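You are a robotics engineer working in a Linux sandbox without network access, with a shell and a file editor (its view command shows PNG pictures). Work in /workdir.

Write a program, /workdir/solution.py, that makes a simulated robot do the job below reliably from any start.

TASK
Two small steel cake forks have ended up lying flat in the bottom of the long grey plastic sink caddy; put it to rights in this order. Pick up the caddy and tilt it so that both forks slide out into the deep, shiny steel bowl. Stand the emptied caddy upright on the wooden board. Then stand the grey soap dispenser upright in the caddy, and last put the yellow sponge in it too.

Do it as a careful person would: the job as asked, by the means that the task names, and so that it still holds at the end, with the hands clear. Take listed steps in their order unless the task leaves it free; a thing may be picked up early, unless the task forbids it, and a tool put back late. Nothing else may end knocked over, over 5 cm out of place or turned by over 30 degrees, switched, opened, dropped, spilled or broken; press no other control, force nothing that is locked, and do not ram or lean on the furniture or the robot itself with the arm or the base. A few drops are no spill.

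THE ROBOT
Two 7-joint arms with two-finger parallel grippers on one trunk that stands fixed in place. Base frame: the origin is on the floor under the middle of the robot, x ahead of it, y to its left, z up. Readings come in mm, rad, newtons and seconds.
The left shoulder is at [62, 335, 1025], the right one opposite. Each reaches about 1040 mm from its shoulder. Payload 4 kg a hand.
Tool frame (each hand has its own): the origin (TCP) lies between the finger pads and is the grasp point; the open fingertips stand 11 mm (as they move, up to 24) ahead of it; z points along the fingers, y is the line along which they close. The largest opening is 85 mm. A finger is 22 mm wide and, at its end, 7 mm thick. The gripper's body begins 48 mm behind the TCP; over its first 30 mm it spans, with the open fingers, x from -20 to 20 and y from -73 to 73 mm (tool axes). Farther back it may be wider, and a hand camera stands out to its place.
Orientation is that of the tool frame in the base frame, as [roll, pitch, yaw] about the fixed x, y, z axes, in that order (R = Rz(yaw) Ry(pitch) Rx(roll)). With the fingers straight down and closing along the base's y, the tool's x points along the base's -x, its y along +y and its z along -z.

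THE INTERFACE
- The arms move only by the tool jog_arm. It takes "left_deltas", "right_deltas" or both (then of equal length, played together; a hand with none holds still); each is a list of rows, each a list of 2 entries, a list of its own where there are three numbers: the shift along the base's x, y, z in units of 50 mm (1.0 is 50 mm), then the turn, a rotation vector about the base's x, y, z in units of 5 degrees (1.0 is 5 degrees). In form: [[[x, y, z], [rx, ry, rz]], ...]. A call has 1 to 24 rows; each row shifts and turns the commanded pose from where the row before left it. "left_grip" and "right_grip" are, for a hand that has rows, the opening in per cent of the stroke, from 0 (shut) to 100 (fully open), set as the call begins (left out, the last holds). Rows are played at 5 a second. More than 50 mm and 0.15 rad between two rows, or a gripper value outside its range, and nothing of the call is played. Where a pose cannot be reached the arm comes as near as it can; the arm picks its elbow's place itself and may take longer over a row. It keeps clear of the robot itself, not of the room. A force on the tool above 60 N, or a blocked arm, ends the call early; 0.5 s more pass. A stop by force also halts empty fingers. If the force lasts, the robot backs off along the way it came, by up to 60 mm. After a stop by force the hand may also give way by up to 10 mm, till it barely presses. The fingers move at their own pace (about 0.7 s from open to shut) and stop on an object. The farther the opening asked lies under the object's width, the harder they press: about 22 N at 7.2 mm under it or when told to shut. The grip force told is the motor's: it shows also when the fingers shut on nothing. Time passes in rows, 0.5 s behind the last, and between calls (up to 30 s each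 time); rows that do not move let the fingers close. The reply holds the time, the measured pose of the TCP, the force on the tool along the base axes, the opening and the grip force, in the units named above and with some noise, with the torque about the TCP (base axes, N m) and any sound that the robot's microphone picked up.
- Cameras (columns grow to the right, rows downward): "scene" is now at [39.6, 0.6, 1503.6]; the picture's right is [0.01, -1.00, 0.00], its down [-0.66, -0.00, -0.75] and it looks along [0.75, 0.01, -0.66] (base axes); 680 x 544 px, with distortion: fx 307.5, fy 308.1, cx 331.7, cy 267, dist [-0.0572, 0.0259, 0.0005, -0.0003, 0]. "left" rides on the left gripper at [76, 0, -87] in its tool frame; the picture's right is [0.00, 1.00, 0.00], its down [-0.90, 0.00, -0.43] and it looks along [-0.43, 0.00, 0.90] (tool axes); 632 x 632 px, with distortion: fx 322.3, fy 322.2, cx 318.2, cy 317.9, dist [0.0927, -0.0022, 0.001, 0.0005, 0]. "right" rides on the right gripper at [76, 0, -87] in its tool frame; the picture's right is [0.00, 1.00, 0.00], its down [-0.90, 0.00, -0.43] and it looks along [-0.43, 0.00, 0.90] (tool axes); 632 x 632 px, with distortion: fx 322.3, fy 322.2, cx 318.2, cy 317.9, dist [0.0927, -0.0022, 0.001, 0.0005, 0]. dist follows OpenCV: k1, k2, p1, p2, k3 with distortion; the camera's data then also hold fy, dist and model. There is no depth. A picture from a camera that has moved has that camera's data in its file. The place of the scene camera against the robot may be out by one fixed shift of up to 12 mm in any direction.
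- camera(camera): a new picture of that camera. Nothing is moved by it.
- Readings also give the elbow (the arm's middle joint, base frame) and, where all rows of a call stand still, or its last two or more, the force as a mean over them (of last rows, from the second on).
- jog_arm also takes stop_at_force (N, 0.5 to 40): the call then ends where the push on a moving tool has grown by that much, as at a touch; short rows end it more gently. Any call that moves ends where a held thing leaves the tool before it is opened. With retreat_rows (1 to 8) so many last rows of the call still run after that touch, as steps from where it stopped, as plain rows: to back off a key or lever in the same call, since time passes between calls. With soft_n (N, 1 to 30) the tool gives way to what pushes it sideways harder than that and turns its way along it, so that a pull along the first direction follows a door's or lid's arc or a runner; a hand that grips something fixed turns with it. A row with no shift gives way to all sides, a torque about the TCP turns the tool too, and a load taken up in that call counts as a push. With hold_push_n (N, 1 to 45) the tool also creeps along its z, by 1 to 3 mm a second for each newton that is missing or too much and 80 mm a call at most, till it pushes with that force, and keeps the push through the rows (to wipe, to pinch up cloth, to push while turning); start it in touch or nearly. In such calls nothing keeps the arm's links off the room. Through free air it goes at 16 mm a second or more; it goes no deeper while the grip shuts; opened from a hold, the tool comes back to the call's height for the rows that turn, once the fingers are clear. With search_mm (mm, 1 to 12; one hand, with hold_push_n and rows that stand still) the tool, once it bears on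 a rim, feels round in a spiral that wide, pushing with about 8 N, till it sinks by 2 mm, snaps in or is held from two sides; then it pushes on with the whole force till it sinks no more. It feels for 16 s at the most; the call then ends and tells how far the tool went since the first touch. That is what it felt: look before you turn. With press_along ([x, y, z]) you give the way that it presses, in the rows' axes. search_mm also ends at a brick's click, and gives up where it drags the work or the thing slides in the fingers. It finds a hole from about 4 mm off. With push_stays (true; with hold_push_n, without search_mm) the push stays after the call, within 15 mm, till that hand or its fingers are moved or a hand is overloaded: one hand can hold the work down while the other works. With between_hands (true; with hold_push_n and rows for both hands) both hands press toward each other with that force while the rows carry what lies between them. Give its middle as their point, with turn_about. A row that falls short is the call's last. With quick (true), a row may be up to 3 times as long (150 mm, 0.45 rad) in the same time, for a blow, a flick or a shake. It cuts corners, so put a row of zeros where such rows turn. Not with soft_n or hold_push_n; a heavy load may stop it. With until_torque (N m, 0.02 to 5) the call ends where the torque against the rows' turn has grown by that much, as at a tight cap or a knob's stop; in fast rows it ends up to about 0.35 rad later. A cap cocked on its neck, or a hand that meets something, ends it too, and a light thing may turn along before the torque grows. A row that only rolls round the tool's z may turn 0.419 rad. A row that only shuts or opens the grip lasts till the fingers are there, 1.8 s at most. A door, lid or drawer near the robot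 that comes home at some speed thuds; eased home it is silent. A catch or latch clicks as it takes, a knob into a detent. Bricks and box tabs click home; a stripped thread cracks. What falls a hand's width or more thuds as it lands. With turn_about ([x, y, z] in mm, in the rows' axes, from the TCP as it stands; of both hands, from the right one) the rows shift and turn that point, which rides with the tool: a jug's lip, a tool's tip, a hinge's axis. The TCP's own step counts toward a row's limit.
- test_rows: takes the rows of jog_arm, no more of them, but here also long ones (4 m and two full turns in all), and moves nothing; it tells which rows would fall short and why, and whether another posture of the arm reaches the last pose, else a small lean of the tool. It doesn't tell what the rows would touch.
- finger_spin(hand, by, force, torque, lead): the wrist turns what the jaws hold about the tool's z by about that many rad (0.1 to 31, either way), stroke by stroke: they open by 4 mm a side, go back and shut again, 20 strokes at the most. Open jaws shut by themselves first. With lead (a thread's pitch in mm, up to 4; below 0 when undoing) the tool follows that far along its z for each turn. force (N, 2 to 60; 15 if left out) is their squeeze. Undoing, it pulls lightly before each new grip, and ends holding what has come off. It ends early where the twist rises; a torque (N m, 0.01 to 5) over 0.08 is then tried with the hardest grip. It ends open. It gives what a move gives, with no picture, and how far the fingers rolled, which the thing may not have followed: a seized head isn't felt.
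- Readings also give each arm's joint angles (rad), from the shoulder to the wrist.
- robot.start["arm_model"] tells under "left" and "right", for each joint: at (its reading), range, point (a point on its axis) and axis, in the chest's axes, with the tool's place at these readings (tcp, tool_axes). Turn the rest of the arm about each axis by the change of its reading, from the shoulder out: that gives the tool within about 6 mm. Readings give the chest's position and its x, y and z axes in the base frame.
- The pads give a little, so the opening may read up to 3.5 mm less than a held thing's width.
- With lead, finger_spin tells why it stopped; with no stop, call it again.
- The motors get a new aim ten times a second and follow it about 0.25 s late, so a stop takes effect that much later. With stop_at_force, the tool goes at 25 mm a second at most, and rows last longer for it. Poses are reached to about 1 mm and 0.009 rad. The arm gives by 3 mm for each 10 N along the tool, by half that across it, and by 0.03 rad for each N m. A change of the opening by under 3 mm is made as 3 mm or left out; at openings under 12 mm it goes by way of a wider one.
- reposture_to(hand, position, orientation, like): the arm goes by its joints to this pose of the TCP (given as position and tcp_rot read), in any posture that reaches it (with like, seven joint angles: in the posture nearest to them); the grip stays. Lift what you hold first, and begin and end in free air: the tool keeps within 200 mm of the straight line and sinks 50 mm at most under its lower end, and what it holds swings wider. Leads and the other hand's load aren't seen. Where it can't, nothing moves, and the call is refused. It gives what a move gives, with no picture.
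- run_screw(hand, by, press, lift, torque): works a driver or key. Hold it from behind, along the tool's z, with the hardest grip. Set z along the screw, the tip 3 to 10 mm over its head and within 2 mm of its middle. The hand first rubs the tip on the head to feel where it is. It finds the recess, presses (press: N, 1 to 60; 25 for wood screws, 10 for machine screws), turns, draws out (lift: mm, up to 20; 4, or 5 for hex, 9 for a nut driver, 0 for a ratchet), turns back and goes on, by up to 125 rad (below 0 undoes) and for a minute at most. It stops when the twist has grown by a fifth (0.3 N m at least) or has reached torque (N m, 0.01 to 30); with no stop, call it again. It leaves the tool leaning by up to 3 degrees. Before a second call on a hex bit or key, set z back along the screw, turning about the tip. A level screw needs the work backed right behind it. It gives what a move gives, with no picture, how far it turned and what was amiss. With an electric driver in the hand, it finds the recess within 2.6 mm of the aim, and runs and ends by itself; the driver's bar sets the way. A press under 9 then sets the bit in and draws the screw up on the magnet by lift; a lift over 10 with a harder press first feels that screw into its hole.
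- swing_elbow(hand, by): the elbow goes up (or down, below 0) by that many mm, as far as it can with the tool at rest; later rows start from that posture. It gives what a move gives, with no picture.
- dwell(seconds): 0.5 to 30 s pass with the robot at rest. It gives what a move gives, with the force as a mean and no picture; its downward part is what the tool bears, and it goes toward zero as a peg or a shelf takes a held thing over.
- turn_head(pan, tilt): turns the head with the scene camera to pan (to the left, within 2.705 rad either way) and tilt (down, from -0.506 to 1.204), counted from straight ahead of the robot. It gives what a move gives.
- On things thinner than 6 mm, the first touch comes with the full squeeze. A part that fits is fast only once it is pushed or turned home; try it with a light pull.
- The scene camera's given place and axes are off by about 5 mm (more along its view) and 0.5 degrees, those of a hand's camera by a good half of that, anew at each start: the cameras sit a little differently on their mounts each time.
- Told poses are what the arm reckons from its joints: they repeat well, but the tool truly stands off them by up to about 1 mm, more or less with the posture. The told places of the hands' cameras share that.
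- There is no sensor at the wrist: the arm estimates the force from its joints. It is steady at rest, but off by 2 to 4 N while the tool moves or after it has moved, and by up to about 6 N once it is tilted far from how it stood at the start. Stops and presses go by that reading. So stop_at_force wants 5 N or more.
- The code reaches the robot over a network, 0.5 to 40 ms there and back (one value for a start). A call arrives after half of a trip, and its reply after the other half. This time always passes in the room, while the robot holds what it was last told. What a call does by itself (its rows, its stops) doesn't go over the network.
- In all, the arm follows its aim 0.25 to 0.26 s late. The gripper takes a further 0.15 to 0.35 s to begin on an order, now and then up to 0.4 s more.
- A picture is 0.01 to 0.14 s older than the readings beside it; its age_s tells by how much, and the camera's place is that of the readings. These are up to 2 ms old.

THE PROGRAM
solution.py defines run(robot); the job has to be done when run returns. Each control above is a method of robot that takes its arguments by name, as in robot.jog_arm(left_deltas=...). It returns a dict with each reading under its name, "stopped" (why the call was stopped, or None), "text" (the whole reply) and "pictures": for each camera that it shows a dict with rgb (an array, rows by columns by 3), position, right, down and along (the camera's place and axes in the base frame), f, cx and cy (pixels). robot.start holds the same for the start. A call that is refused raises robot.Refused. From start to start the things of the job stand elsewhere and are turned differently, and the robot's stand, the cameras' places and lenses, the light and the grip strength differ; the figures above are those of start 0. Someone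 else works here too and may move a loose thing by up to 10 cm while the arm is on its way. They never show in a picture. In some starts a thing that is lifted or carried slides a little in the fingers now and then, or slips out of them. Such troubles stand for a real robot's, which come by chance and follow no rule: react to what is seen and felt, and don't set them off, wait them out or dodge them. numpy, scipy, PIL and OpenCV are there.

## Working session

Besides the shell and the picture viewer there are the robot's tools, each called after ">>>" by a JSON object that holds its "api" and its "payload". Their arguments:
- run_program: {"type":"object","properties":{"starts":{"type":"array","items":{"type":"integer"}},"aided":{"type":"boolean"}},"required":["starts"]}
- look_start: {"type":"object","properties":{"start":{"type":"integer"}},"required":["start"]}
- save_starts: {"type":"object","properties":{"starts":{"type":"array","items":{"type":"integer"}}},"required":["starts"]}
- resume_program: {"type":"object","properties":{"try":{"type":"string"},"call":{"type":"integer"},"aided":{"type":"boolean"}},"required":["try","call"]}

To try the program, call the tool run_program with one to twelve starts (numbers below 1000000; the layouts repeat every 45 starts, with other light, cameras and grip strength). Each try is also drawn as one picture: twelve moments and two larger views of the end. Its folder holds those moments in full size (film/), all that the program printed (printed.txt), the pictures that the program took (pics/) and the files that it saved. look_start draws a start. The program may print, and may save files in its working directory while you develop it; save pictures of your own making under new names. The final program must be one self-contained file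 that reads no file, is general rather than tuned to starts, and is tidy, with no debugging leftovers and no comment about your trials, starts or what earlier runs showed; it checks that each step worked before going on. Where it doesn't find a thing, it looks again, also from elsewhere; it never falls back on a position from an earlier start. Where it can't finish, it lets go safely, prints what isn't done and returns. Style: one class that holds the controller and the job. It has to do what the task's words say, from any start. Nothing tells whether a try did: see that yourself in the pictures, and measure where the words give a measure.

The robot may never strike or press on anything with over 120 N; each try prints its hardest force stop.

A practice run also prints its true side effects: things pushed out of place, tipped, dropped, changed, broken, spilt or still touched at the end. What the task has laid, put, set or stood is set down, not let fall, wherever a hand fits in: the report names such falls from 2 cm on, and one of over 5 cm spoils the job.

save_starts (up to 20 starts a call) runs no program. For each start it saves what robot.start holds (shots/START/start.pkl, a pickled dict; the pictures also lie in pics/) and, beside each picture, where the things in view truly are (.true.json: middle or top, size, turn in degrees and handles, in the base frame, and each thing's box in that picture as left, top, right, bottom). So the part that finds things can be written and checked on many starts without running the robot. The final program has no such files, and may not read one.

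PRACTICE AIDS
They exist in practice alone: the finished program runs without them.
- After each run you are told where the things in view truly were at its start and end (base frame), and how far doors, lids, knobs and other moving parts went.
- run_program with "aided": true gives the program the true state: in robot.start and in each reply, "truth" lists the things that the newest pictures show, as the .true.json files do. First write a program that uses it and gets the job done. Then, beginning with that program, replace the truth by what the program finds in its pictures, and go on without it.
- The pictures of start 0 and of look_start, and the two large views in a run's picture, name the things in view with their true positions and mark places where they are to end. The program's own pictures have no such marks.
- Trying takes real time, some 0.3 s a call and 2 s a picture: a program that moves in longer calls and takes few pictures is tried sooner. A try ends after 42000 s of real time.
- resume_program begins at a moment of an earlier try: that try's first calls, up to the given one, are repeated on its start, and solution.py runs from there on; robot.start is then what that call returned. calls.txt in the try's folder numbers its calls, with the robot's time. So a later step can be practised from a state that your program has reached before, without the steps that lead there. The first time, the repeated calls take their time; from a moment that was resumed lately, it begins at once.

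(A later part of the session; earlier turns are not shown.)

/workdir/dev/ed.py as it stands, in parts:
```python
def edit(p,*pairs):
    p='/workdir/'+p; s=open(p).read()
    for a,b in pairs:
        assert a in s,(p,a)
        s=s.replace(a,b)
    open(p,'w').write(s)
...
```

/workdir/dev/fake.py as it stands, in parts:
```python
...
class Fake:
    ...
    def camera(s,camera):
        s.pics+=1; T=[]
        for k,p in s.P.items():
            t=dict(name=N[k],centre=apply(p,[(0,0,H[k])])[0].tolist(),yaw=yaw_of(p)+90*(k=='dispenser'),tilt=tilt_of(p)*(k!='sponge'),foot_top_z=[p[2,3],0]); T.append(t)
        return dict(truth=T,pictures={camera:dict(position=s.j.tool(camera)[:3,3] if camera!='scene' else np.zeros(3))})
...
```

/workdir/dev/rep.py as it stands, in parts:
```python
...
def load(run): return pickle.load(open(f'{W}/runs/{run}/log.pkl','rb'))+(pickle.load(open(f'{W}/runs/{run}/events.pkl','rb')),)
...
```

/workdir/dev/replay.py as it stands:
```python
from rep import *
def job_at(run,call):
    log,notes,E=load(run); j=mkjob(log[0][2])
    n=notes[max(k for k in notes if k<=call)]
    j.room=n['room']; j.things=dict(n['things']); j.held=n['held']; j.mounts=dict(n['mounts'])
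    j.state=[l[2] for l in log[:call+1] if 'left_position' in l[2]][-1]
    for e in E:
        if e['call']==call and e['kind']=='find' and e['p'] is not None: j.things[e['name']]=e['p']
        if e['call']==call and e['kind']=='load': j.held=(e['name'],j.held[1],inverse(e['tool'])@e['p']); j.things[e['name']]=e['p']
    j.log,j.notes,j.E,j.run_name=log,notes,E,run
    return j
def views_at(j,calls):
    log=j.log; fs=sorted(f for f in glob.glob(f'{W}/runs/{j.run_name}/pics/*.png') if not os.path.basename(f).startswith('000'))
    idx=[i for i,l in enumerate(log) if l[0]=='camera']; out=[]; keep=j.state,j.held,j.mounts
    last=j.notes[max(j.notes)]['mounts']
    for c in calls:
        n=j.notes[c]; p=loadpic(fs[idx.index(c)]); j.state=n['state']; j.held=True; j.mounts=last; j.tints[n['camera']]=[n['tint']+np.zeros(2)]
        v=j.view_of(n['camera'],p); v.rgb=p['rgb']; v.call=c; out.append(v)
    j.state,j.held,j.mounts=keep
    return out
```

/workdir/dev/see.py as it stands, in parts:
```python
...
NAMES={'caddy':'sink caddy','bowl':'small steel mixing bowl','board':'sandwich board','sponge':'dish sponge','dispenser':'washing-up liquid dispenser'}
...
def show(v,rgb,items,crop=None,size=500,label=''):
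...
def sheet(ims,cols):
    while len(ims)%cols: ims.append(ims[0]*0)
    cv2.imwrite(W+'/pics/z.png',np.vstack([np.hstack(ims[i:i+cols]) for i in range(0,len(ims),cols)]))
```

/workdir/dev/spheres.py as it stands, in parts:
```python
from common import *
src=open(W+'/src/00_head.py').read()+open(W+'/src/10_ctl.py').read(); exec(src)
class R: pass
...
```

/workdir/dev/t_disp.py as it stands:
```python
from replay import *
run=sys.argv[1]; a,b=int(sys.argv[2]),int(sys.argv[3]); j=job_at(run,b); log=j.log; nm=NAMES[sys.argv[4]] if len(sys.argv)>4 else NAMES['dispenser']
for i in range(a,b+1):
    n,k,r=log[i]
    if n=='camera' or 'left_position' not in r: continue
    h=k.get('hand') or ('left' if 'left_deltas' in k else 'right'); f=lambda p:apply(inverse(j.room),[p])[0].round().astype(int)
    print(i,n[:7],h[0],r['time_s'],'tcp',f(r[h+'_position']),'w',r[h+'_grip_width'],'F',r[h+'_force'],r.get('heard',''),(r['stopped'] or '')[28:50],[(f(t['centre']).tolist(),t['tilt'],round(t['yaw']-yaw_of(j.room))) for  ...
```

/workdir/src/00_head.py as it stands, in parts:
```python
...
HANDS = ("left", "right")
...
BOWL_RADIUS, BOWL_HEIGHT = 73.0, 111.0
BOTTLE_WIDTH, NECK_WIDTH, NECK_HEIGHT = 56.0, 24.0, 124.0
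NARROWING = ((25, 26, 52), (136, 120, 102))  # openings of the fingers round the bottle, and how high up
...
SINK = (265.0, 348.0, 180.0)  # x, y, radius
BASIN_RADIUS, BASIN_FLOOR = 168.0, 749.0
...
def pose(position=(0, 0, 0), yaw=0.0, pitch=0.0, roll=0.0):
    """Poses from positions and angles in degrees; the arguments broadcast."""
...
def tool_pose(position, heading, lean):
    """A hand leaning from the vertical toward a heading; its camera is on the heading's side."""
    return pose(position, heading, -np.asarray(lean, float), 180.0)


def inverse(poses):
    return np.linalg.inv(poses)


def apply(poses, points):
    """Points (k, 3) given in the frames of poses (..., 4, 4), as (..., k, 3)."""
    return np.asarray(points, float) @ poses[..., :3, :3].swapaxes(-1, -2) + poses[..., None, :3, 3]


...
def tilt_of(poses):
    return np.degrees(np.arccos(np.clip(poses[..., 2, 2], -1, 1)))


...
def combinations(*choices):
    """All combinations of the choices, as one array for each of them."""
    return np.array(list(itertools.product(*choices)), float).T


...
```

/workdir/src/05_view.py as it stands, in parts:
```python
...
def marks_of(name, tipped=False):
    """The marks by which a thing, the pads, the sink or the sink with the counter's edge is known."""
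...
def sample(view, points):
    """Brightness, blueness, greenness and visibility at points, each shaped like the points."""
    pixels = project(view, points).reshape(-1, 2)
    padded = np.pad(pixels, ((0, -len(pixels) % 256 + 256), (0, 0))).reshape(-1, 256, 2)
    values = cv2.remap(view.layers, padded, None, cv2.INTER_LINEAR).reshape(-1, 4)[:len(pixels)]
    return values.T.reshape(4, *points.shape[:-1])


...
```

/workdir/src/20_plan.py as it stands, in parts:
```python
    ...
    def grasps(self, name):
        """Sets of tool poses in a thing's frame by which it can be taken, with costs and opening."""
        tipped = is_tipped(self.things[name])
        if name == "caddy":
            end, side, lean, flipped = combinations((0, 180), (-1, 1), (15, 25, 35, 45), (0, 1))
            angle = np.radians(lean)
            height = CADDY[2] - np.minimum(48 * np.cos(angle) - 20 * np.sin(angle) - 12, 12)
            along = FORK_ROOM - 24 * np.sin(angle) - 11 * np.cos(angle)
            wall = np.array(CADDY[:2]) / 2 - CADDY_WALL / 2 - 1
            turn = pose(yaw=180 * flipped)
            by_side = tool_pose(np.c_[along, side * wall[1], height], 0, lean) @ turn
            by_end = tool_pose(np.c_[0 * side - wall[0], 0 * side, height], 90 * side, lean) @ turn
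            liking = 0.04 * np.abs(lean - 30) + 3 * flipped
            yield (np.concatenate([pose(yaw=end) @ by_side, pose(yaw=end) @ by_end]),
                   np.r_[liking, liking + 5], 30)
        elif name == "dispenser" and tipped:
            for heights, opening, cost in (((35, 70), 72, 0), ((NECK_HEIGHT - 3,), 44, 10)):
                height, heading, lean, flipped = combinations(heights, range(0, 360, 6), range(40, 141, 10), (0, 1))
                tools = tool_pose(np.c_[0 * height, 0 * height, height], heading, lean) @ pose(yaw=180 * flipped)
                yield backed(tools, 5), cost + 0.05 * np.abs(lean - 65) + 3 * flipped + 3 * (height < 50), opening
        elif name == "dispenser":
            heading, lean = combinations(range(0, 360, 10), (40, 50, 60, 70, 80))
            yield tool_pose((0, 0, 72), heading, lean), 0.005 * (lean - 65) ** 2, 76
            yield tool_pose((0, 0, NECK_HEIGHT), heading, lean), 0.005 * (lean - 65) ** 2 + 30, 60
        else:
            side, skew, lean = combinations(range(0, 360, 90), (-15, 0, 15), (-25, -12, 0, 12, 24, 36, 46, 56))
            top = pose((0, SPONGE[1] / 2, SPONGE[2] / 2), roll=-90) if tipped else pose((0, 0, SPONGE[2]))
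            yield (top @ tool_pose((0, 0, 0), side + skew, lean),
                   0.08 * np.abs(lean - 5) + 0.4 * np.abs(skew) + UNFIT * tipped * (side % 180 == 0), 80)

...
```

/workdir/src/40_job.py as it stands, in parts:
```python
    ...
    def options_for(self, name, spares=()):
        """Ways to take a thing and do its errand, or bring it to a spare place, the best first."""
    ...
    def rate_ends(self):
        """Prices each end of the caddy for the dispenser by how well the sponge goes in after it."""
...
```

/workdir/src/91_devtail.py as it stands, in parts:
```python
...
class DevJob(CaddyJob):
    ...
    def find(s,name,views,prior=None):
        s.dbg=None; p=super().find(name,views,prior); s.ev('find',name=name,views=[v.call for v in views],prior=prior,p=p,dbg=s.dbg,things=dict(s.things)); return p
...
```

```bash
cd /workdir/dev; export OMP_NUM_THREADS=1; python t_disp.py 014_start70 92 122; python t_disp.py 014_start71 100 136
```

```text
92 jog_arm r 158.1 tcp [269 125 972] w 54.9 F [0.8, -0.7, 1.5]   [([268, 126, 963], 0, -162)]
93 jog_arm r 159.6 tcp [ 269  124 1008] w 54.9 F [0.8, -2.0, -3.1]   [([267, 125, 998], 0, -162)]
97 jog_arm r 162.3 tcp [269 125 972] w 54.9 F [2.0, -1.7, -0.2]   [([268, 125, 963], 0, -162)]
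98 jog_arm r 164.0 tcp [269 125 972] w 62.3 F [1.8, -2.6, -0.1]   [([268, 126, 963], 0, -162)]
99 jog_arm r 166.1 tcp [ 268  125 1033] w 62.3 F [1.1, -2.2, -4.3]   [([258, 163, 972], 27, -165)]
100 jog_arm r 168.1 tcp [ 269  124 1034] w 28.7 F [1.0, -2.4, -0.4]   [([262, 145, 973], 17, -165)]
101 jog_arm r 169.2 tcp [ 269  125 1054] w 28.7 F [2.1, -2.4, -3.6]   [([263, 145, 993], 17, -165)]
105 jog_arm r 170.1 tcp [ 269  125 1054] w 28.7 F [2.1, -1.9, -3.7]   [([262, 146, 994], 18, -165)]
106 jog_arm r 171.6 tcp [ 269  125 1030] w 28.7 F [0.7, -2.2, -1.1]   [([262, 146, 970], 18, -165)]
107 jog_arm r 173.1 tcp [ 269  126 1028] w 28.7 F [0.8, -2.3, 0.7]  ): the force on the to [([262, 147, 967], 18, -165)]
108 jog_arm r 174.8 tcp [ 269  126 1028] w 46.9 F [0.9, -2.5, 0.6]   [([263, 147, 967], 17, -165)]
109 jog_arm r 176.7 tcp [ 248  210 1077] w 46.9 F [1.0, -3.0, -2.6]   [([236, 258, 1016], 34, -165)]
110 jog_arm r 178.7 tcp [ 248  209 1077] w 84.7 F [0.7, -1.0, -2.5]   [([236, 254, 1015], 32, -165)]
111 repostu r 180.9 tcp [  98  151 1197] w 84.7 F [1.2, -1.9, -1.1]   [([90, 162, 1146], 20, -151)]
112 repostu r 183.2 tcp [ -95  120 1239] w 84.7 F [2.0, -1.1, 0.0]   [([-110, 132, 1187], 23, -132)]
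113 repostu r 185.3 tcp [  56  206 1242] w 84.7 F [0.1, -1.9, -1.0]   [([46, 216, 1193], 24, -138)]
114 repostu r 187.3 tcp [ 199  246 1147] w 84.7 F [0.9, -1.1, -0.6]   [([201, 242, 1102], 21, -149)]
116 repostu r 189.4 tcp [  56  206 1243] w 84.7 F [2.3, -0.6, -1.8]   [([49, 213, 1194], 21, -137)]
117 repostu r 191.4 tcp [ -95  120 1239] w 84.7 F [1.7, -0.5, -0.1]   [([-102, 127, 1188], 18, -132)]
121 repostu r 198.4 tcp [ -50   92 1227] w 84.7 F [-0.8, 0.4, 0.1]   [([-56, 104, 1179], 26, -136)]
122 repostu r 200.4 tcp [  -5   78 1210] w 84.7 F [-0.9, 0.0, 1.1] thud  [([-77, 37, 872], 36, -86)]
100 jog_arm l 188.6 tcp [507 109 971] w 55.0 F [0.0, -1.7, -3.1]   [([506, 110, 963], 0, -94)]
101 jog_arm l 190.2 tcp [ 507  109 1006] w 55.0 F [-0.1, -1.0, -4.1]   [([506, 110, 997], 0, -94)]
105 jog_arm l 192.9 tcp [507 108 971] w 55.0 F [1.2, -1.6, -2.4]   [([507, 109, 963], 0, -94)]
106 jog_arm l 194.7 tcp [507 108 970] w 62.8 F [-0.4, -0.5, -2.5]   [([507, 109, 963], 0, -94)]
107 jog_arm l 196.8 tcp [ 507  109 1032] w 62.8 F [0.9, -0.3, -2.5]   [([489, 118, 967], 18, -92)]
108 jog_arm l 198.7 tcp [ 507  109 1034] w 24.6 F [0.1, 0.4, -0.5]   [([487, 116, 968], 23, -105)]
109 jog_arm l 199.8 tcp [ 507  109 1052] w 24.6 F [0.9, -0.3, -5.3]   [([487, 116, 986], 23, -105)]
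113 jog_arm l 200.9 tcp [ 508  109 1052] w 24.6 F [1.0, 0.3, -5.2]   [([487, 116, 986], 23, -105)]
114 jog_arm l 201.8 tcp [ 507  109 1048] w 24.6 F [1.2, -0.2, -6.0]   [([487, 116, 983], 23, -105)]
115 jog_arm l 204.7 tcp [ 507  108 1033] w 24.6 F [1.7, 0.0, -1.0]  ): the force on the to [([487, 116, 968], 23, -105)]
116 jog_arm l 206.4 tcp [ 507  108 1033] w 31.2 F [-0.4, -0.6, -0.7]   [([486, 115, 968], 23, -105)]
117 jog_arm l 208.7 tcp [ 507  108 1019] w 31.2 F [1.1, 0.2, -2.1]   [([481, 121, 967], 17, -105)]
118 jog_arm l 211.2 tcp [ 507  108 1019] w 43.3 F [0.4, -0.7, -2.1]   [([480, 120, 967], 17, -105)]
119 jog_arm l 213.1 tcp [ 436  159 1068] w 43.3 F [1.6, -0.8, -6.2]   [([417, 181, 1003], 21, -111)]
120 jog_arm l 215.0 tcp [ 436  158 1068] w 85.0 F [0.0, -0.3, -4.4]   [([416, 183, 1003], 23, -110)]
121 repostu l 217.5 tcp [ 234  107 1143] w 85.0 F [1.2, -1.9, -4.0]   [([216, 136, 1087], 32, -128)]
122 repostu l 219.9 tcp [  -8  160 1234] w 85.0 F [0.5, -0.9, -2.5] thud, thud  [([281, 411, 783], 82, 80)]
123 repostu l 222.1 tcp [  68  382 1222] w 85.0 F [0.4, -2.1, -1.9]   [([280, 440, 776], 89, 76)]
124 repostu l 224.3 tcp [  21  524 1239] w 85.0 F [1.5, -0.5, -3.1]   [([280, 440, 776], 89, 76)]
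125 repostu l 226.7 tcp [  84  373 1292] w 85.0 F [0.2, -0.5, -2.2]   [([280, 440, 776], 89, 76)]
126 repostu l 229.1 tcp [   7  151 1308] w 85.0 F [0.3, -0.3, -1.7]   [([280, 440, 776], 89, 76)]
127 repostu l 231.9 tcp [ 326  158 1105] w 85.0 F [0.0, 0.0, -1.6]   [([280, 440, 776], 89, 76)]
129 repostu l 234.7 tcp [ 125  153 1263] w 85.0 F [2.0, -0.2, -2.7]   [([280, 440, 776], 89, 76)]
130 repostu l 237.2 tcp [ 138  398 1244] w 85.0 F [0.5, -1.1, -2.6]   [([280, 440, 776], 89, 76)]
131 repostu l 239.7 tcp [  20  524 1240] w 85.0 F [1.5, -0.6, -2.3]   [([280, 440, 776], 89, 76)]
135 repostu l 247.3 tcp [ 139  366 1263] w 85.0 F [0.3, -1.5, -2.1]   [([280, 440, 776], 89, 76)]
136 repostu l 249.7 tcp [  68   88 1203] w 85.0 F [0.7, -0.1, -2.8]   [([280, 440, 776], 89, 76)]
```

```bash
cd /workdir/dev; export OMP_NUM_THREADS=1; cat > t_hook.py <<'E'
from replay import *
ims=[]
for run,calls in (('014_start70',None),('014_start71',None)):
    j=job_at(run,160); lo,hi=(94,120) if run[-1]=='0' else (102,112)
    cs=[c for c in j.notes if lo<=c<=hi]
    for v in views_at(j,cs):
        n=j.notes[v.call]; h='right' if run[-1]=='0' else 'left'
        if v.camera not in (h,'scene'): continue
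        p=np.array(n['state'][h+'_position'],float)
        ims.append(show(v,v.rgb,[],(p,330),380,f'{run} {v.call} {v.camera}'))
sheet(ims,4)
E
python t_hook.py
```

```text
(no output)
```

View /workdir/pics/z.png

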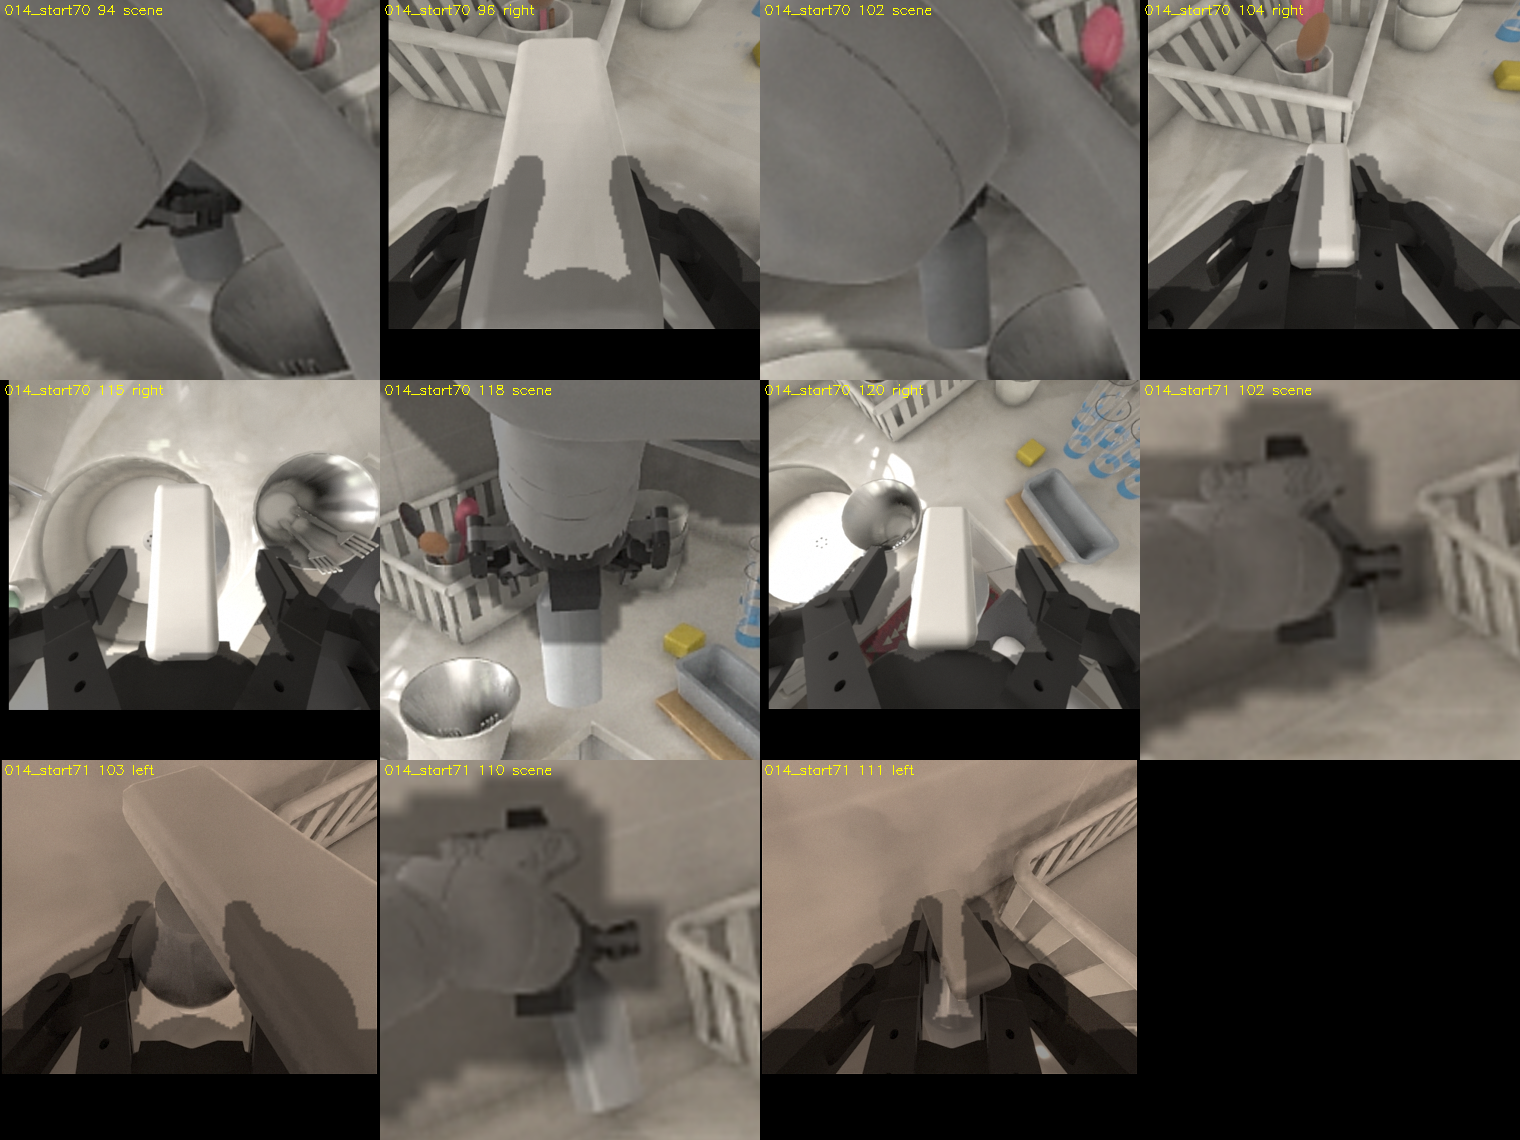

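```bash
cd /workdir/dev; export OMP_NUM_THREADS=1; cat > t_sk.py <<'E'
from replay import *
ims=[]
j=job_at('014_start71',171)
cs=[c for c in j.notes if 126<=c<=172]
p=apply(j.room,[(280,440,776)])[0]
for v in views_at(j,cs):
    if sample(v,p[None])[3]<.9: continue
    e=[e for e in j.E if e['kind']=='find' and e['name']=='dispenser' and v.call in e['views']][0]
    P,s=e['dbg']; b=P[s.argmax()]
    print(v.call,v.camera,apply(inverse(j.room),[v.frame[:3,3]]).round(),s.round(2),apply(inverse(j.room)@b,[(0,0,62)]).round())
    ims.append(show(v,v.rgb,[(marks_of('dispenser',True),b,(0,0,255))],(p,400),400,f'{v.call} {v.camera} {s.max():.2f}'))
sheet(ims,4)
E
python t_sk.py
```

```text
132 scene [[-417.  431. 1513.]] [0.34 0.3  0.27 0.32 0.25 0.37] [[291. 436. 777.]]
134 right [[-505.   17. 1353.]] [0.34 0.3  0.27 0.32 0.25 0.37] [[291. 436. 777.]]
154 right [[ -28.  176. 1265.]] [0.3  0.34 0.27 0.38 0.33 0.28] [[286. 441. 777.]]
167 left [[ 240.  475. 1277.]] [0.3  0.3  0.23 0.46 0.37 0.27] [[281. 441. 777.]]
170 left [[ -23.  484. 1278.]] [0.3  0.29 0.21 0.5  0.37 0.3 ] [[283. 439. 777.]]
```

View /workdir/pics/z.png

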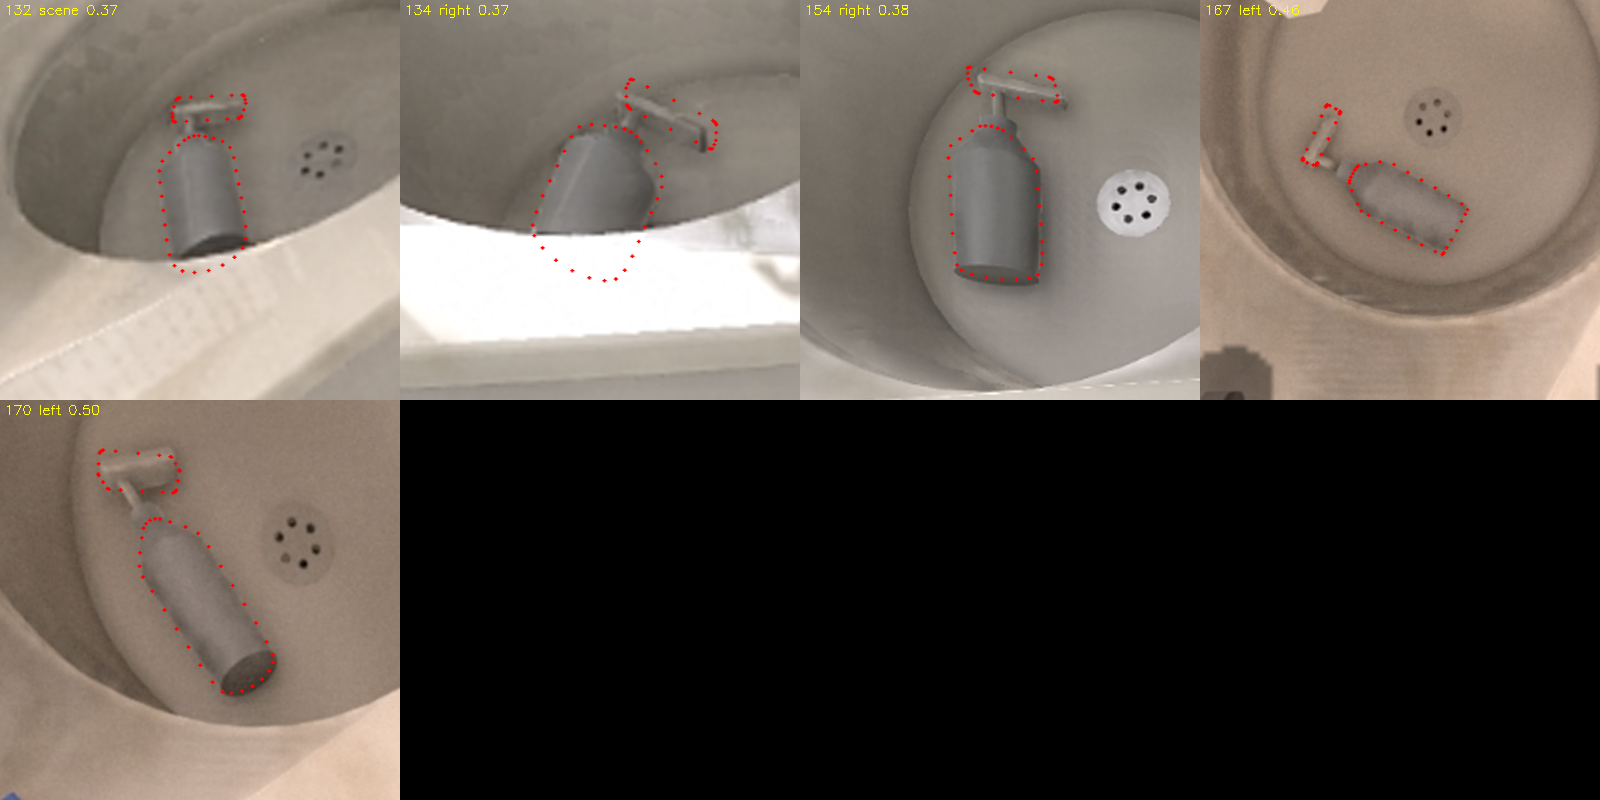

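```bash
cd /workdir/dev; export OMP_NUM_THREADS=1; cat > t_sk2.py <<'E'
from replay import *
out=[]
for r in sorted(glob.glob(W+'/runs/01[34]*')):
    run=os.path.basename(r); log,notes,E=load(run); j=job_at(run,max(notes))
    if 'dispenser' in j.things: del j.things['dispenser']
    j.held=None
    x,y=combinations(range(-140,141,10),range(-140,141,10)); basin=apply(j.room,np.c_[x+SINK[0],y+SINK[1],0*x+BASIN_FLOOR][np.hypot(x,y)<BASIN_RADIUS-20])
    j.resting_spots=lambda name:basin
    p=apply(j.room,[(SINK[0],SINK[1],760)])
    cs=[c for c,n in notes.items() if not n['held']]
    rng=np.random.default_rng(0); rng.shuffle(cs); k=0; res=[]
    for c in cs[:25]:
        v,=views_at(j,[c])
        if sample(v,p)[3]<.9: continue
        j.dbg=None; j.find('dispenser',[v]); res.append(f"{c}{v.camera[0]}:{j.dbg[1].max():.2f}" if j.dbg else '-'); k+=1
        if k>=6: break
    print(run,*res,flush=True)
E
python t_sk2.py
```

```text
013_start59 - 197r:0.33 165s:0.24 - 145r:0.19 -
013_start60 155s:0.24 - 83r:0.32 8r:0.32 156l:0.08 157r:0.31
013_start61 145s:0.22 - 76r:0.29 9r:0.28 - 147r:0.28
013_start62 150s:0.22 - 80r:0.20 11r:0.21 - 152r:0.33
013_start63 158s:0.31 77l:0.19 78r:0.29 8r:0.30 159l:0.19 27r:0.31
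013_start64 152s:0.19 78l:0.10 79r:0.32 7r:0.34 153l:0.09 154r:0.33
013_start65 237l:0.22 7r:0.29 160s:0.26 84r:0.30 6l:0.23 5s:0.24
013_start66 159s:0.24 81l:0.16 82r:0.29 8r:0.29 160l:0.15 161r:0.28
013_start67 144s:0.31 - 76r:0.30 10r:0.30 - 146r:0.29
013_start68 141s:0.42 81r:0.35 170l:0.52 7r:0.38 10r:0.39 138l:0.61
013_start69 139s:0.26 - 72r:0.32 7r:0.31 - 23r:0.35
014_start68 143r:0.31 85s:0.16 - 184r:0.32 7r:0.37 -
014_start69 127r:0.38 74s:0.26 - 160r:0.37 7r:0.29 -
014_start70 120r:0.30 74s:0.22 75l:0.15 164l:0.20 7r:0.28 -
014_start71 134r:0.37 83s:0.15 84l:0.03 170l:0.46 8r:0.33 167l:0.49
```

```bash
cd /workdir/runs; for r in 011* 012* 013* 014*; do echo "$r: $(cat $r/printed.txt | tr '\n' '|')"; done; cd ../dev; export OMP_NUM_THREADS=1; python rep.py 01[123] options | grep -E "options dispenser" | wc -l; cat > t_head.py <<'E'
from replay import *
for r in sorted(glob.glob(W+'/runs/01[123]*')):
    run=os.path.basename(r); log,notes,E=load(run)
    e=[e for e in E if e['kind']=='options' and e['name']=='dispenser'][0]
    j=job_at(run,e['call']); j.held=None; j.poured=True
    if e['best']: g=e['best'][0][2]; was=f"{e['best'][0][0]:.0f} h{np.degrees(np.arctan2(g[1,2],g[0,2])):.0f}"
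    j.rate_ends(); o=j.options_for('dispenser')
    g=o[0][3]; h=np.degrees(np.arctan2(g[1,2],g[0,2]))
    print(run,was,'->',f'{o[0][0]:.1f} plain {o[0][0]-NOZZLE*(1-np.cos(np.radians(h)))**2:.1f} h{h:.0f} lean {180-tilt_of(g):.0f} z{g[2,3]:.0f}',o[0][1],flush=True)
E
python - <<'E'
from ed import *
edit('src/20_plan.py',("""            yield tool_pose((0, 0, 72), heading, lean), 0.005 * (lean - 65) ** 2, 76
            yield tool_pose((0, 0, NECK_HEIGHT), heading, lean), 0.005 * (lean - 65) ** 2 + 30, 60
""","""            liking = 0.005 * (lean - 65) ** 2 + NOZZLE * (1 - np.cos(np.radians(heading))) ** 2
            yield tool_pose((0, 0, BOTTLE_HEIGHT), heading, lean), liking, 76
            yield tool_pose((0, 0, NECK_HEIGHT), heading, lean), liking + 30, 60
"""))
edit('src/00_head.py',("BOTTLE_WIDTH, NECK_WIDTH, NECK_HEIGHT = 56.0, 24.0, 124.0","BOTTLE_WIDTH, BOTTLE_HEIGHT, NECK_WIDTH, NECK_HEIGHT = 56.0, 72.0, 24.0, 124.0  # where it is held\nNOZZLE = 2.0"))
E
python t_head.py
```

```text
011_start0: 
011_start1: 
011_start10: Trying again: no way to reach the sponge.|
011_start13: Trying again: the dispenser slid in the fingers.|
012_start47: 
012_start48: 
012_start49: 
012_start50: 
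012_start51: STOPPED 91 jog_arm stopped in row 6 (right hand): the held thing left the tool; the comma|Trying again: the dispenser slipped out.|Trying again: no way to reach the dispenser.|Trying again: no way to reach the dispenser.|Trying again: no way to reach the dispenser.|Trying again: no way to reach the dispenser.|Trying again: no way to reach the dispenser.|Trying again: no way to reach the dispenser.|Trying again: no way to reach the dispenser.|Not done: the dispenser is not in its place|
012_start52: 
012_start53: 
012_start54: STOPPED 100 jog_arm stopped in row 5 (left hand): the held thing left the tool; the comman|Trying again: the dispenser slid in the fingers.|
012_start56: REFUSED reposture_to it found no way there; nothing moved|
012_start57: STOPPED 95 jog_arm stopped in row 6 (left hand): the held thing left the tool; the comman|Trying again: the dispenser slipped out.|
013_start59: STOPPED 92 jog_arm stopped in row 4 (right hand): the held thing left the tool; the comma|Trying again: the dispenser slipped out.|Trying again: the dispenser is no longer there.|Trying again: the dispenser has moved.|Trying again: the dispenser is no longer there.|Trying again: the dispenser is no longer there.|Trying again: cannot set the dispenser down.|
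013_start60: 
013_start61: 
013_start62: 
013_start63: 
013_start64: 
013_start65: STOPPED 103 jog_arm stopped in row 6 (left hand): the held thing left the tool; the comman|Trying again: the dispenser slid in the fingers.|STOPPED 142 jog_arm stopped in row 5 (left hand): the held thing left the tool; the comman|Trying again: the dispenser slipped out.|
013_start66: REFUSED reposture_to it found no way there; nothing moved|
013_start67: 
013_start68: STOPPED 98 jog_arm stopped in row 6 (left hand): the held thing left the tool; the comman|Trying again: the dispenser slid in the fingers.|Trying again: no way to reach the dispenser.|Trying again: no way to reach the dispenser.|Trying again: no way to reach the dispenser.|Trying again: no way to reach the dispenser.|Trying again: no way to reach the dispenser.|Trying again: no way to reach the dispenser.|Trying again: no way to reach the dispenser.|Not done: the dispenser is not in its place|
013_start69: 
014_start68: STAGED neck|
014_start69: STAGED neck|
014_start70: STAGED neck|Trying again: the dispenser slid in the fingers.|Not done: cannot find the dispenser|
014_start71: STAGED neck|Trying again: cannot set the dispenser down.|Not done: cannot find the dispenser|
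108
011_start0 3 h130 -> 8.0 plain 2.6 h130 lean 60 z72 left
011_start1 5 h-100 -> 7.9 plain 5.2 h-100 lean 60 z72 right
011_start10 3 h-60 -> 3.3 plain 3.0 h-50 lean 60 z72 left
011_start13 4 h-50 -> 4.1 plain 4.0 h-40 lean 60 z72 left
012_start47 2 h-40 -> 2.1 plain 1.9 h-40 lean 70 z72 left
012_start48 8 h170 -> 15.5 plain 7.6 h170 lean 60 z72 right
012_start49 7 h160 -> 14.3 plain 7.4 h150 lean 60 z72 right
012_start50 4 h-120 -> 8.2 plain 3.7 h-120 lean 70 z72 left
012_start51 9 h-50 -> 9.2 plain 8.9 h-50 lean 70 z72 right
012_start52 3 h160 -> 10.5 plain 3.0 h160 lean 60 z72 left
012_start53 4 h-130 -> 5.9 plain 3.9 h-90 lean 60 z72 left
012_start54 2 h90 -> 4.0 plain 2.0 h90 lean 60 z72 left
012_start56 2 h-140 -> 6.6 plain 3.0 h-110 lean 60 z72 left
012_start57 3 h-90 -> 4.0 plain 3.2 h-70 lean 60 z72 left
013_start59 6 h-130 -> 10.9 plain 7.3 h-110 lean 60 z72 right
013_start60 3 h130 -> 6.8 plain 4.0 h100 lean 60 z72 left
013_start61 3 h-170 -> 11.0 plain 4.7 h-140 lean 60 z72 right
013_start62 3 h-40 -> 3.5 plain 3.4 h-40 lean 60 z72 right
013_start63 3 h170 -> 10.5 plain 2.6 h170 lean 60 z72 left
013_start64 35 h-90 -> 38.1 plain 36.1 h-90 lean 70 z124 left
013_start65 2 h60 -> 2.5 plain 2.4 h40 lean 70 z72 left
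013_start66 3 h-150 -> 8.5 plain 3.1 h-130 lean 60 z72 left
013_start67 4 h-60 -> 4.2 plain 3.7 h-60 lean 60 z72 right
013_start68 2 h-90 -> 3.5 plain 2.6 h-70 lean 60 z72 left
013_start69 5 h140 -> 12.7 plain 6.5 h140 lean 60 z72 right
```

```bash
cd /workdir/dev; export OMP_NUM_THREADS=1; for a in "012_start54 98 108" "013_start65 101 111" "013_start65 140 148" "013_start68 96 106" "012_start57 93 100" "012_start51 89 97" "013_start59 90 98"; do echo $a; python t_disp.py $a | cut -c1-170; done
```

```text
012_start54 98 108
99 jog_arm l 171.2 tcp [ 481  172 1007] w 55.2 F [2.0, 0.0, -2.1]   [([481, 170, 997], 0, -22)]
100 jog_arm l 172.7 tcp [ 481  170 1083] w 29.1 F [0.3, -0.8, -1.6]  : the held thing left  [([436, 115, 1027], 53, -25)]
104 jog_arm l 173.6 tcp [ 481  171 1083] w 28.8 F [0.1, 0.0, -1.6]   [([437, 116, 1027], 53, -25)]
105 jog_arm l 179.1 tcp [480 171 985] w 9.6 F [-1.9, 0.8, -0.1]   [([438, 89, 970], 90, -25)]
106 jog_arm l 181.9 tcp [481 171 964] w 9.6 F [-1.0, -1.0, 0.6]   [([438, 90, 948], 90, -25)]
107 jog_arm l 184.0 tcp [481 171 964] w 74.7 F [-1.0, -0.3, 1.2]   [([380, 118, 927], 89, -201)]
108 jog_arm l 185.9 tcp [ 402  208 1014] w 74.7 F [-1.4, 2.6, -0.6]   [([380, 118, 927], 89, -201)]
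013_start65 101 111
102 jog_arm l 177.2 tcp [ 333  105 1007] w 54.9 F [0.1, 2.7, -1.0]   [([332, 107, 998], 0, -8)]
103 jog_arm l 179.1 tcp [ 333  105 1116] w 22.8 F [2.1, 2.8, 1.8]  : the held thing left  [([332, 104, 1040], 4, -11)]
107 jog_arm l 180.1 tcp [ 333  105 1114] w 22.8 F [1.3, 2.1, 0.8]   [([332, 104, 1039], 4, -11)]
108 jog_arm l 184.6 tcp [ 332  105 1040] w 22.4 F [2.0, 2.3, 0.6]  ): the force on the to [([330, 104, 964], 4, -10)]
109 jog_arm l 186.5 tcp [ 331  105 1039] w 74.9 F [0.9, 2.4, -0.4]   [([314, 88, 963], 2, 11)]
110 jog_arm l 188.4 tcp [ 258  162 1073] w 74.9 F [2.0, 3.0, 0.2]   [([298, 76, 962], 0, 9)]
111 jog_arm l 190.2 tcp [ 258  162 1073] w 85.0 F [1.8, 3.0, 0.4]   [([298, 76, 962], 0, 9)]
013_start65 140 148
141 jog_arm l 245.0 tcp [ 298   75 1008] w 55.3 F [-0.1, 0.9, -1.7]   [([298, 75, 997], 0, 9)]
142 jog_arm l 246.5 tcp [ 299   76 1101] w 0.0 F [-0.2, 2.6, 0.1]  : the held thing left  [([316, 95, 963], 1, 17)]
143 jog_arm l 248.8 tcp [ 298   76 1101] w 73.8 F [-0.4, 2.9, -0.7]   [([315, 96, 963], 0, 17)]
144 jog_arm l 249.8 tcp [ 288   95 1115] w 73.8 F [0.9, 2.1, -0.3]   [([315, 96, 963], 0, 17)]
145 jog_arm l 250.7 tcp [ 277  114 1125] w 73.8 F [1.5, 1.9, 0.6]   [([315, 96, 963], 0, 17)]
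146 jog_arm l 251.6 tcp [ 268  133 1138] w 73.8 F [0.2, 0.7, 0.7]   [([315, 96, 963], 0, 17)]
147 jog_arm l 252.5 tcp [ 256  153 1152] w 73.8 F [1.5, 0.9, -0.4]   [([315, 96, 963], 0, 17)]
148 jog_arm l 254.3 tcp [ 256  152 1151] w 85.0 F [0.9, 1.9, -0.6]   [([315, 96, 963], 0, 17)]
013_start68 96 106
97 jog_arm l 184.2 tcp [ 389  113 1007] w 47.5 F [1.5, 0.6, -2.7]   [([388, 114, 963], 2, -224)]
98 jog_arm l 186.3 tcp [ 390  114 1122] w 23.3 F [1.7, 1.6, -2.1]  : the held thing left  [([388, 116, 1048], 2, 128)]
102 jog_arm l 187.2 tcp [ 388  113 1121] w 23.3 F [1.1, 1.2, -2.0]   [([386, 114, 1048], 2, 128)]
103 jog_arm l 192.1 tcp [ 388  113 1037] w 23.3 F [2.7, 1.2, -1.9]  ): the force on the to [([387, 115, 963], 2, 127)]
104 jog_arm l 194.2 tcp [ 388  113 1036] w 74.4 F [3.0, 0.9, -3.7]   [([399, 145, 965], 5, 112)]
105 jog_arm l 196.1 tcp [ 322  181 1069] w 74.4 F [1.1, 1.5, -3.9]   [([332, 222, 998], 11, 105)]
106 jog_arm l 197.9 tcp [ 322  180 1070] w 85.2 F [1.1, 1.3, -4.2]   [([336, 221, 999], 7, 104)]
012_start57 93 100
94 jog_arm l 178.5 tcp [ 370  100 1007] w 55.3 F [-0.8, 0.4, -2.4]   [([370, 101, 997], 0, -225)]
95 jog_arm l 180.3 tcp [ 371  101 1104] w 0.0 F [-1.3, 3.3, 1.2]  : the held thing left  [([419, 138, 963], 1, 78)]
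96 jog_arm l 182.4 tcp [ 371  101 1104] w 73.8 F [0.0, 3.0, 1.3]   [([420, 137, 963], 0, 78)]
97 jog_arm l 183.3 tcp [ 354  117 1113] w 73.8 F [0.8, 0.4, 0.7]   [([420, 137, 963], 0, 78)]
98 jog_arm l 184.2 tcp [ 336  132 1122] w 73.8 F [-0.3, 1.2, 0.3]   [([420, 137, 963], 0, 78)]
99 jog_arm l 185.2 tcp [ 319  148 1129] w 73.8 F [-1.2, 2.1, 0.7]   [([420, 137, 963], 0, 78)]
100 jog_arm l 186.2 tcp [ 303  165 1138] w 73.8 F [0.4, 2.7, 0.4]   [([420, 137, 963], 0, 78)]
012_start51 89 97
90 jog_arm r 150.3 tcp [ 514  212 1007] w 55.0 F [1.5, -0.8, 0.9]   [([514, 213, 998], 0, 148)]
91 jog_arm r 152.1 tcp [ 515  213 1122] w 12.5 F [2.4, 0.3, 1.2]  ): the held thing left [([532, 194, 927], 89, 180)]
92 jog_arm r 154.6 tcp [ 515  214 1122] w 73.9 F [-0.2, -0.4, 3.9]   [([538, 194, 927], 89, 178)]
93 jog_arm r 155.4 tcp [ 491  211 1131] w 73.9 F [0.9, -0.2, 1.1]   [([538, 194, 927], 89, 178)]
94 jog_arm r 156.5 tcp [ 468  207 1139] w 73.9 F [2.4, -0.5, 1.9]   [([538, 194, 927], 89, 178)]
95 jog_arm r 157.4 tcp [ 445  205 1148] w 73.9 F [2.3, 0.7, 3.6]   [([538, 194, 927], 89, 178)]
96 jog_arm r 158.3 tcp [ 422  201 1156] w 73.9 F [2.1, 0.5, 2.7]   [([538, 194, 927], 89, 178)]
97 jog_arm r 160.2 tcp [ 422  202 1156] w 84.8 F [1.1, 0.2, 1.9]   [([538, 194, 927], 89, 178)]
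013_start59 90 98
90 jog_arm r 149.6 tcp [ 494  134 1007] w 55.2 F [-1.0, 0.5, 0.5]   [([496, 134, 971], 0, -149)]
91 jog_arm r 151.4 tcp [ 493  134 1122] w 55.2 F [-1.5, 1.1, -1.3]   [([495, 134, 1086], 0, -149)]
92 jog_arm r 153.0 tcp [ 425  104 1122] w 0.0 F [-2.0, 0.0, 2.3]  ): the held thing left [([469, 109, 927], 89, -147)]
93 jog_arm r 155.4 tcp [ 425  104 1122] w 74.3 F [-2.1, 0.1, 2.2]   [([469, 109, 927], 89, -147)]
94 jog_arm r 156.4 tcp [ 405  112 1134] w 74.3 F [-2.1, 1.1, 1.4]   [([469, 109, 927], 89, -147)]
95 jog_arm r 157.4 tcp [ 385  121 1148] w 74.3 F [-2.1, 1.4, 3.0]   [([469, 109, 927], 89, -147)]
96 jog_arm r 158.3 tcp [ 365  129 1159] w 74.3 F [-1.2, 0.3, 1.2]   [([469, 109, 927], 89, -147)]
97 jog_arm r 159.2 tcp [ 346  139 1172] w 74.3 F [-1.2, -0.4, 1.3]   [([469, 109, 927], 89, -147)]
98 jog_arm r 161.0 tcp [ 346  139 1172] w 85.3 F [-1.5, -0.7, 1.8]   [([469, 109, 927], 89, -147)]
```

```bash
cd /workdir/dev; export OMP_NUM_THREADS=1; cat t_slide.py; cat > t_sl2.py <<'E'
from replay import *
# in-hand motion of whatever is held, from the logged truth
for r in sorted(glob.glob(W+'/runs/01[0123]*')):
    run=os.path.basename(r)
    try: log,notes,E=load(run)
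    except Exception as e: continue
    prev={}; out=[]; gf=set()
    for i,(n,k,r) in enumerate(log):
        if 'left_position' not in r or n=='camera': continue
        for h in HANDS:
            roll,pitch,yaw=np.degrees(r[h+'_tcp_rot']); T=pose(r[h+'_position'],yaw,pitch,roll)
            if r[h+'_grip_force']<3: prev.pop(h,None); continue
            c=[(np.linalg.norm(np.array(t['centre'])-T[:3,3]),t) for t in r.get('truth',[]) if 'centre' in t and t['name'] in(NAMES['caddy'],NAMES['dispenser'],NAMES['sponge'])]
            if h in prev: c=[x for x in c if x[1]['name']==prev[h][0]]
            if not c: continue
            t=min(c,key=lambda x:x[0])[1]; p=apply(inverse(T),[t['centre']])[0]
            if h in prev:
                d=np.linalg.norm(p-prev[h][1])
                if d>5: out.append(f"{i}:{t['name'][-5:]}{d:.0f}")
            if t['name']==NAMES['dispenser']: gf.add(round(r[h+'_grip_force']))
            prev[h]=t['name'],p
    print(run,max(gf or [0]),*out)
E
python t_sl2.py
```

```text
from see import *
H={'caddy':27.5,'dispenser':62.5,'sponge':15}
for run in RUNS:
    log,notes=pickle.load(open(f'{W}/runs/{run}/log.pkl','rb')); j=mkjob(log[0][2]); last=None
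    for i,n in sorted(notes.items()):
        if not n['held']: last=None; continue
        name,hand,grip=n['held']; j.state=n['state']; T=j.tool(hand)
        t=[t for t in log[i][2]['truth'] if t['name']==NAMES[name] and 'centre' in t]
        if not t: continue
        t=t[0]; c=apply(inverse(T),[t['centre']])[0]
        if last is None: g0=grip; last=apply(grip,[(0,0,H[name])])[0]
        dt=t.get('tilt',0)-tilt_of(T@g0) if name!='sponge' else 0
        if np.linalg.norm(c-last)>5.5: print(run,i,name,n['stack'][2],'tool',(c-last).round(),'world',(T[:3,:3]@(c-last)).round(),'dtilt',round(dt),'tilt',round(tilt_of(T@g0)),'w',j.opening(hand))
        last=c
011_start0 22 94:enser13
011_start1 22
011_start10 38 64:caddy6
011_start13 29 39:caddy7 40:caddy6 94:enser14
012_start47 27
012_start48 22
012_start49 30
012_start50 23
012_start51 41 37:caddy6
012_start52 37 42:caddy6
012_start53 36 66:caddy7
012_start54 40 100:enser84 105:enser48
012_start56 21
012_start57 32 130:enser5
013_start59 38 48:caddy7 56:caddy6 86:enser27 92:enser165
013_start60 28
013_start61 31
013_start62 21 140:ponge6
013_start63 37 57:caddy6
013_start64 36
013_start65 28 103:enser67 142:enser130
013_start66 42
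013_start67 28 135:ponge5
013_start68 36 51:caddy6 93:enser35 98:enser29
013_start69 40
```

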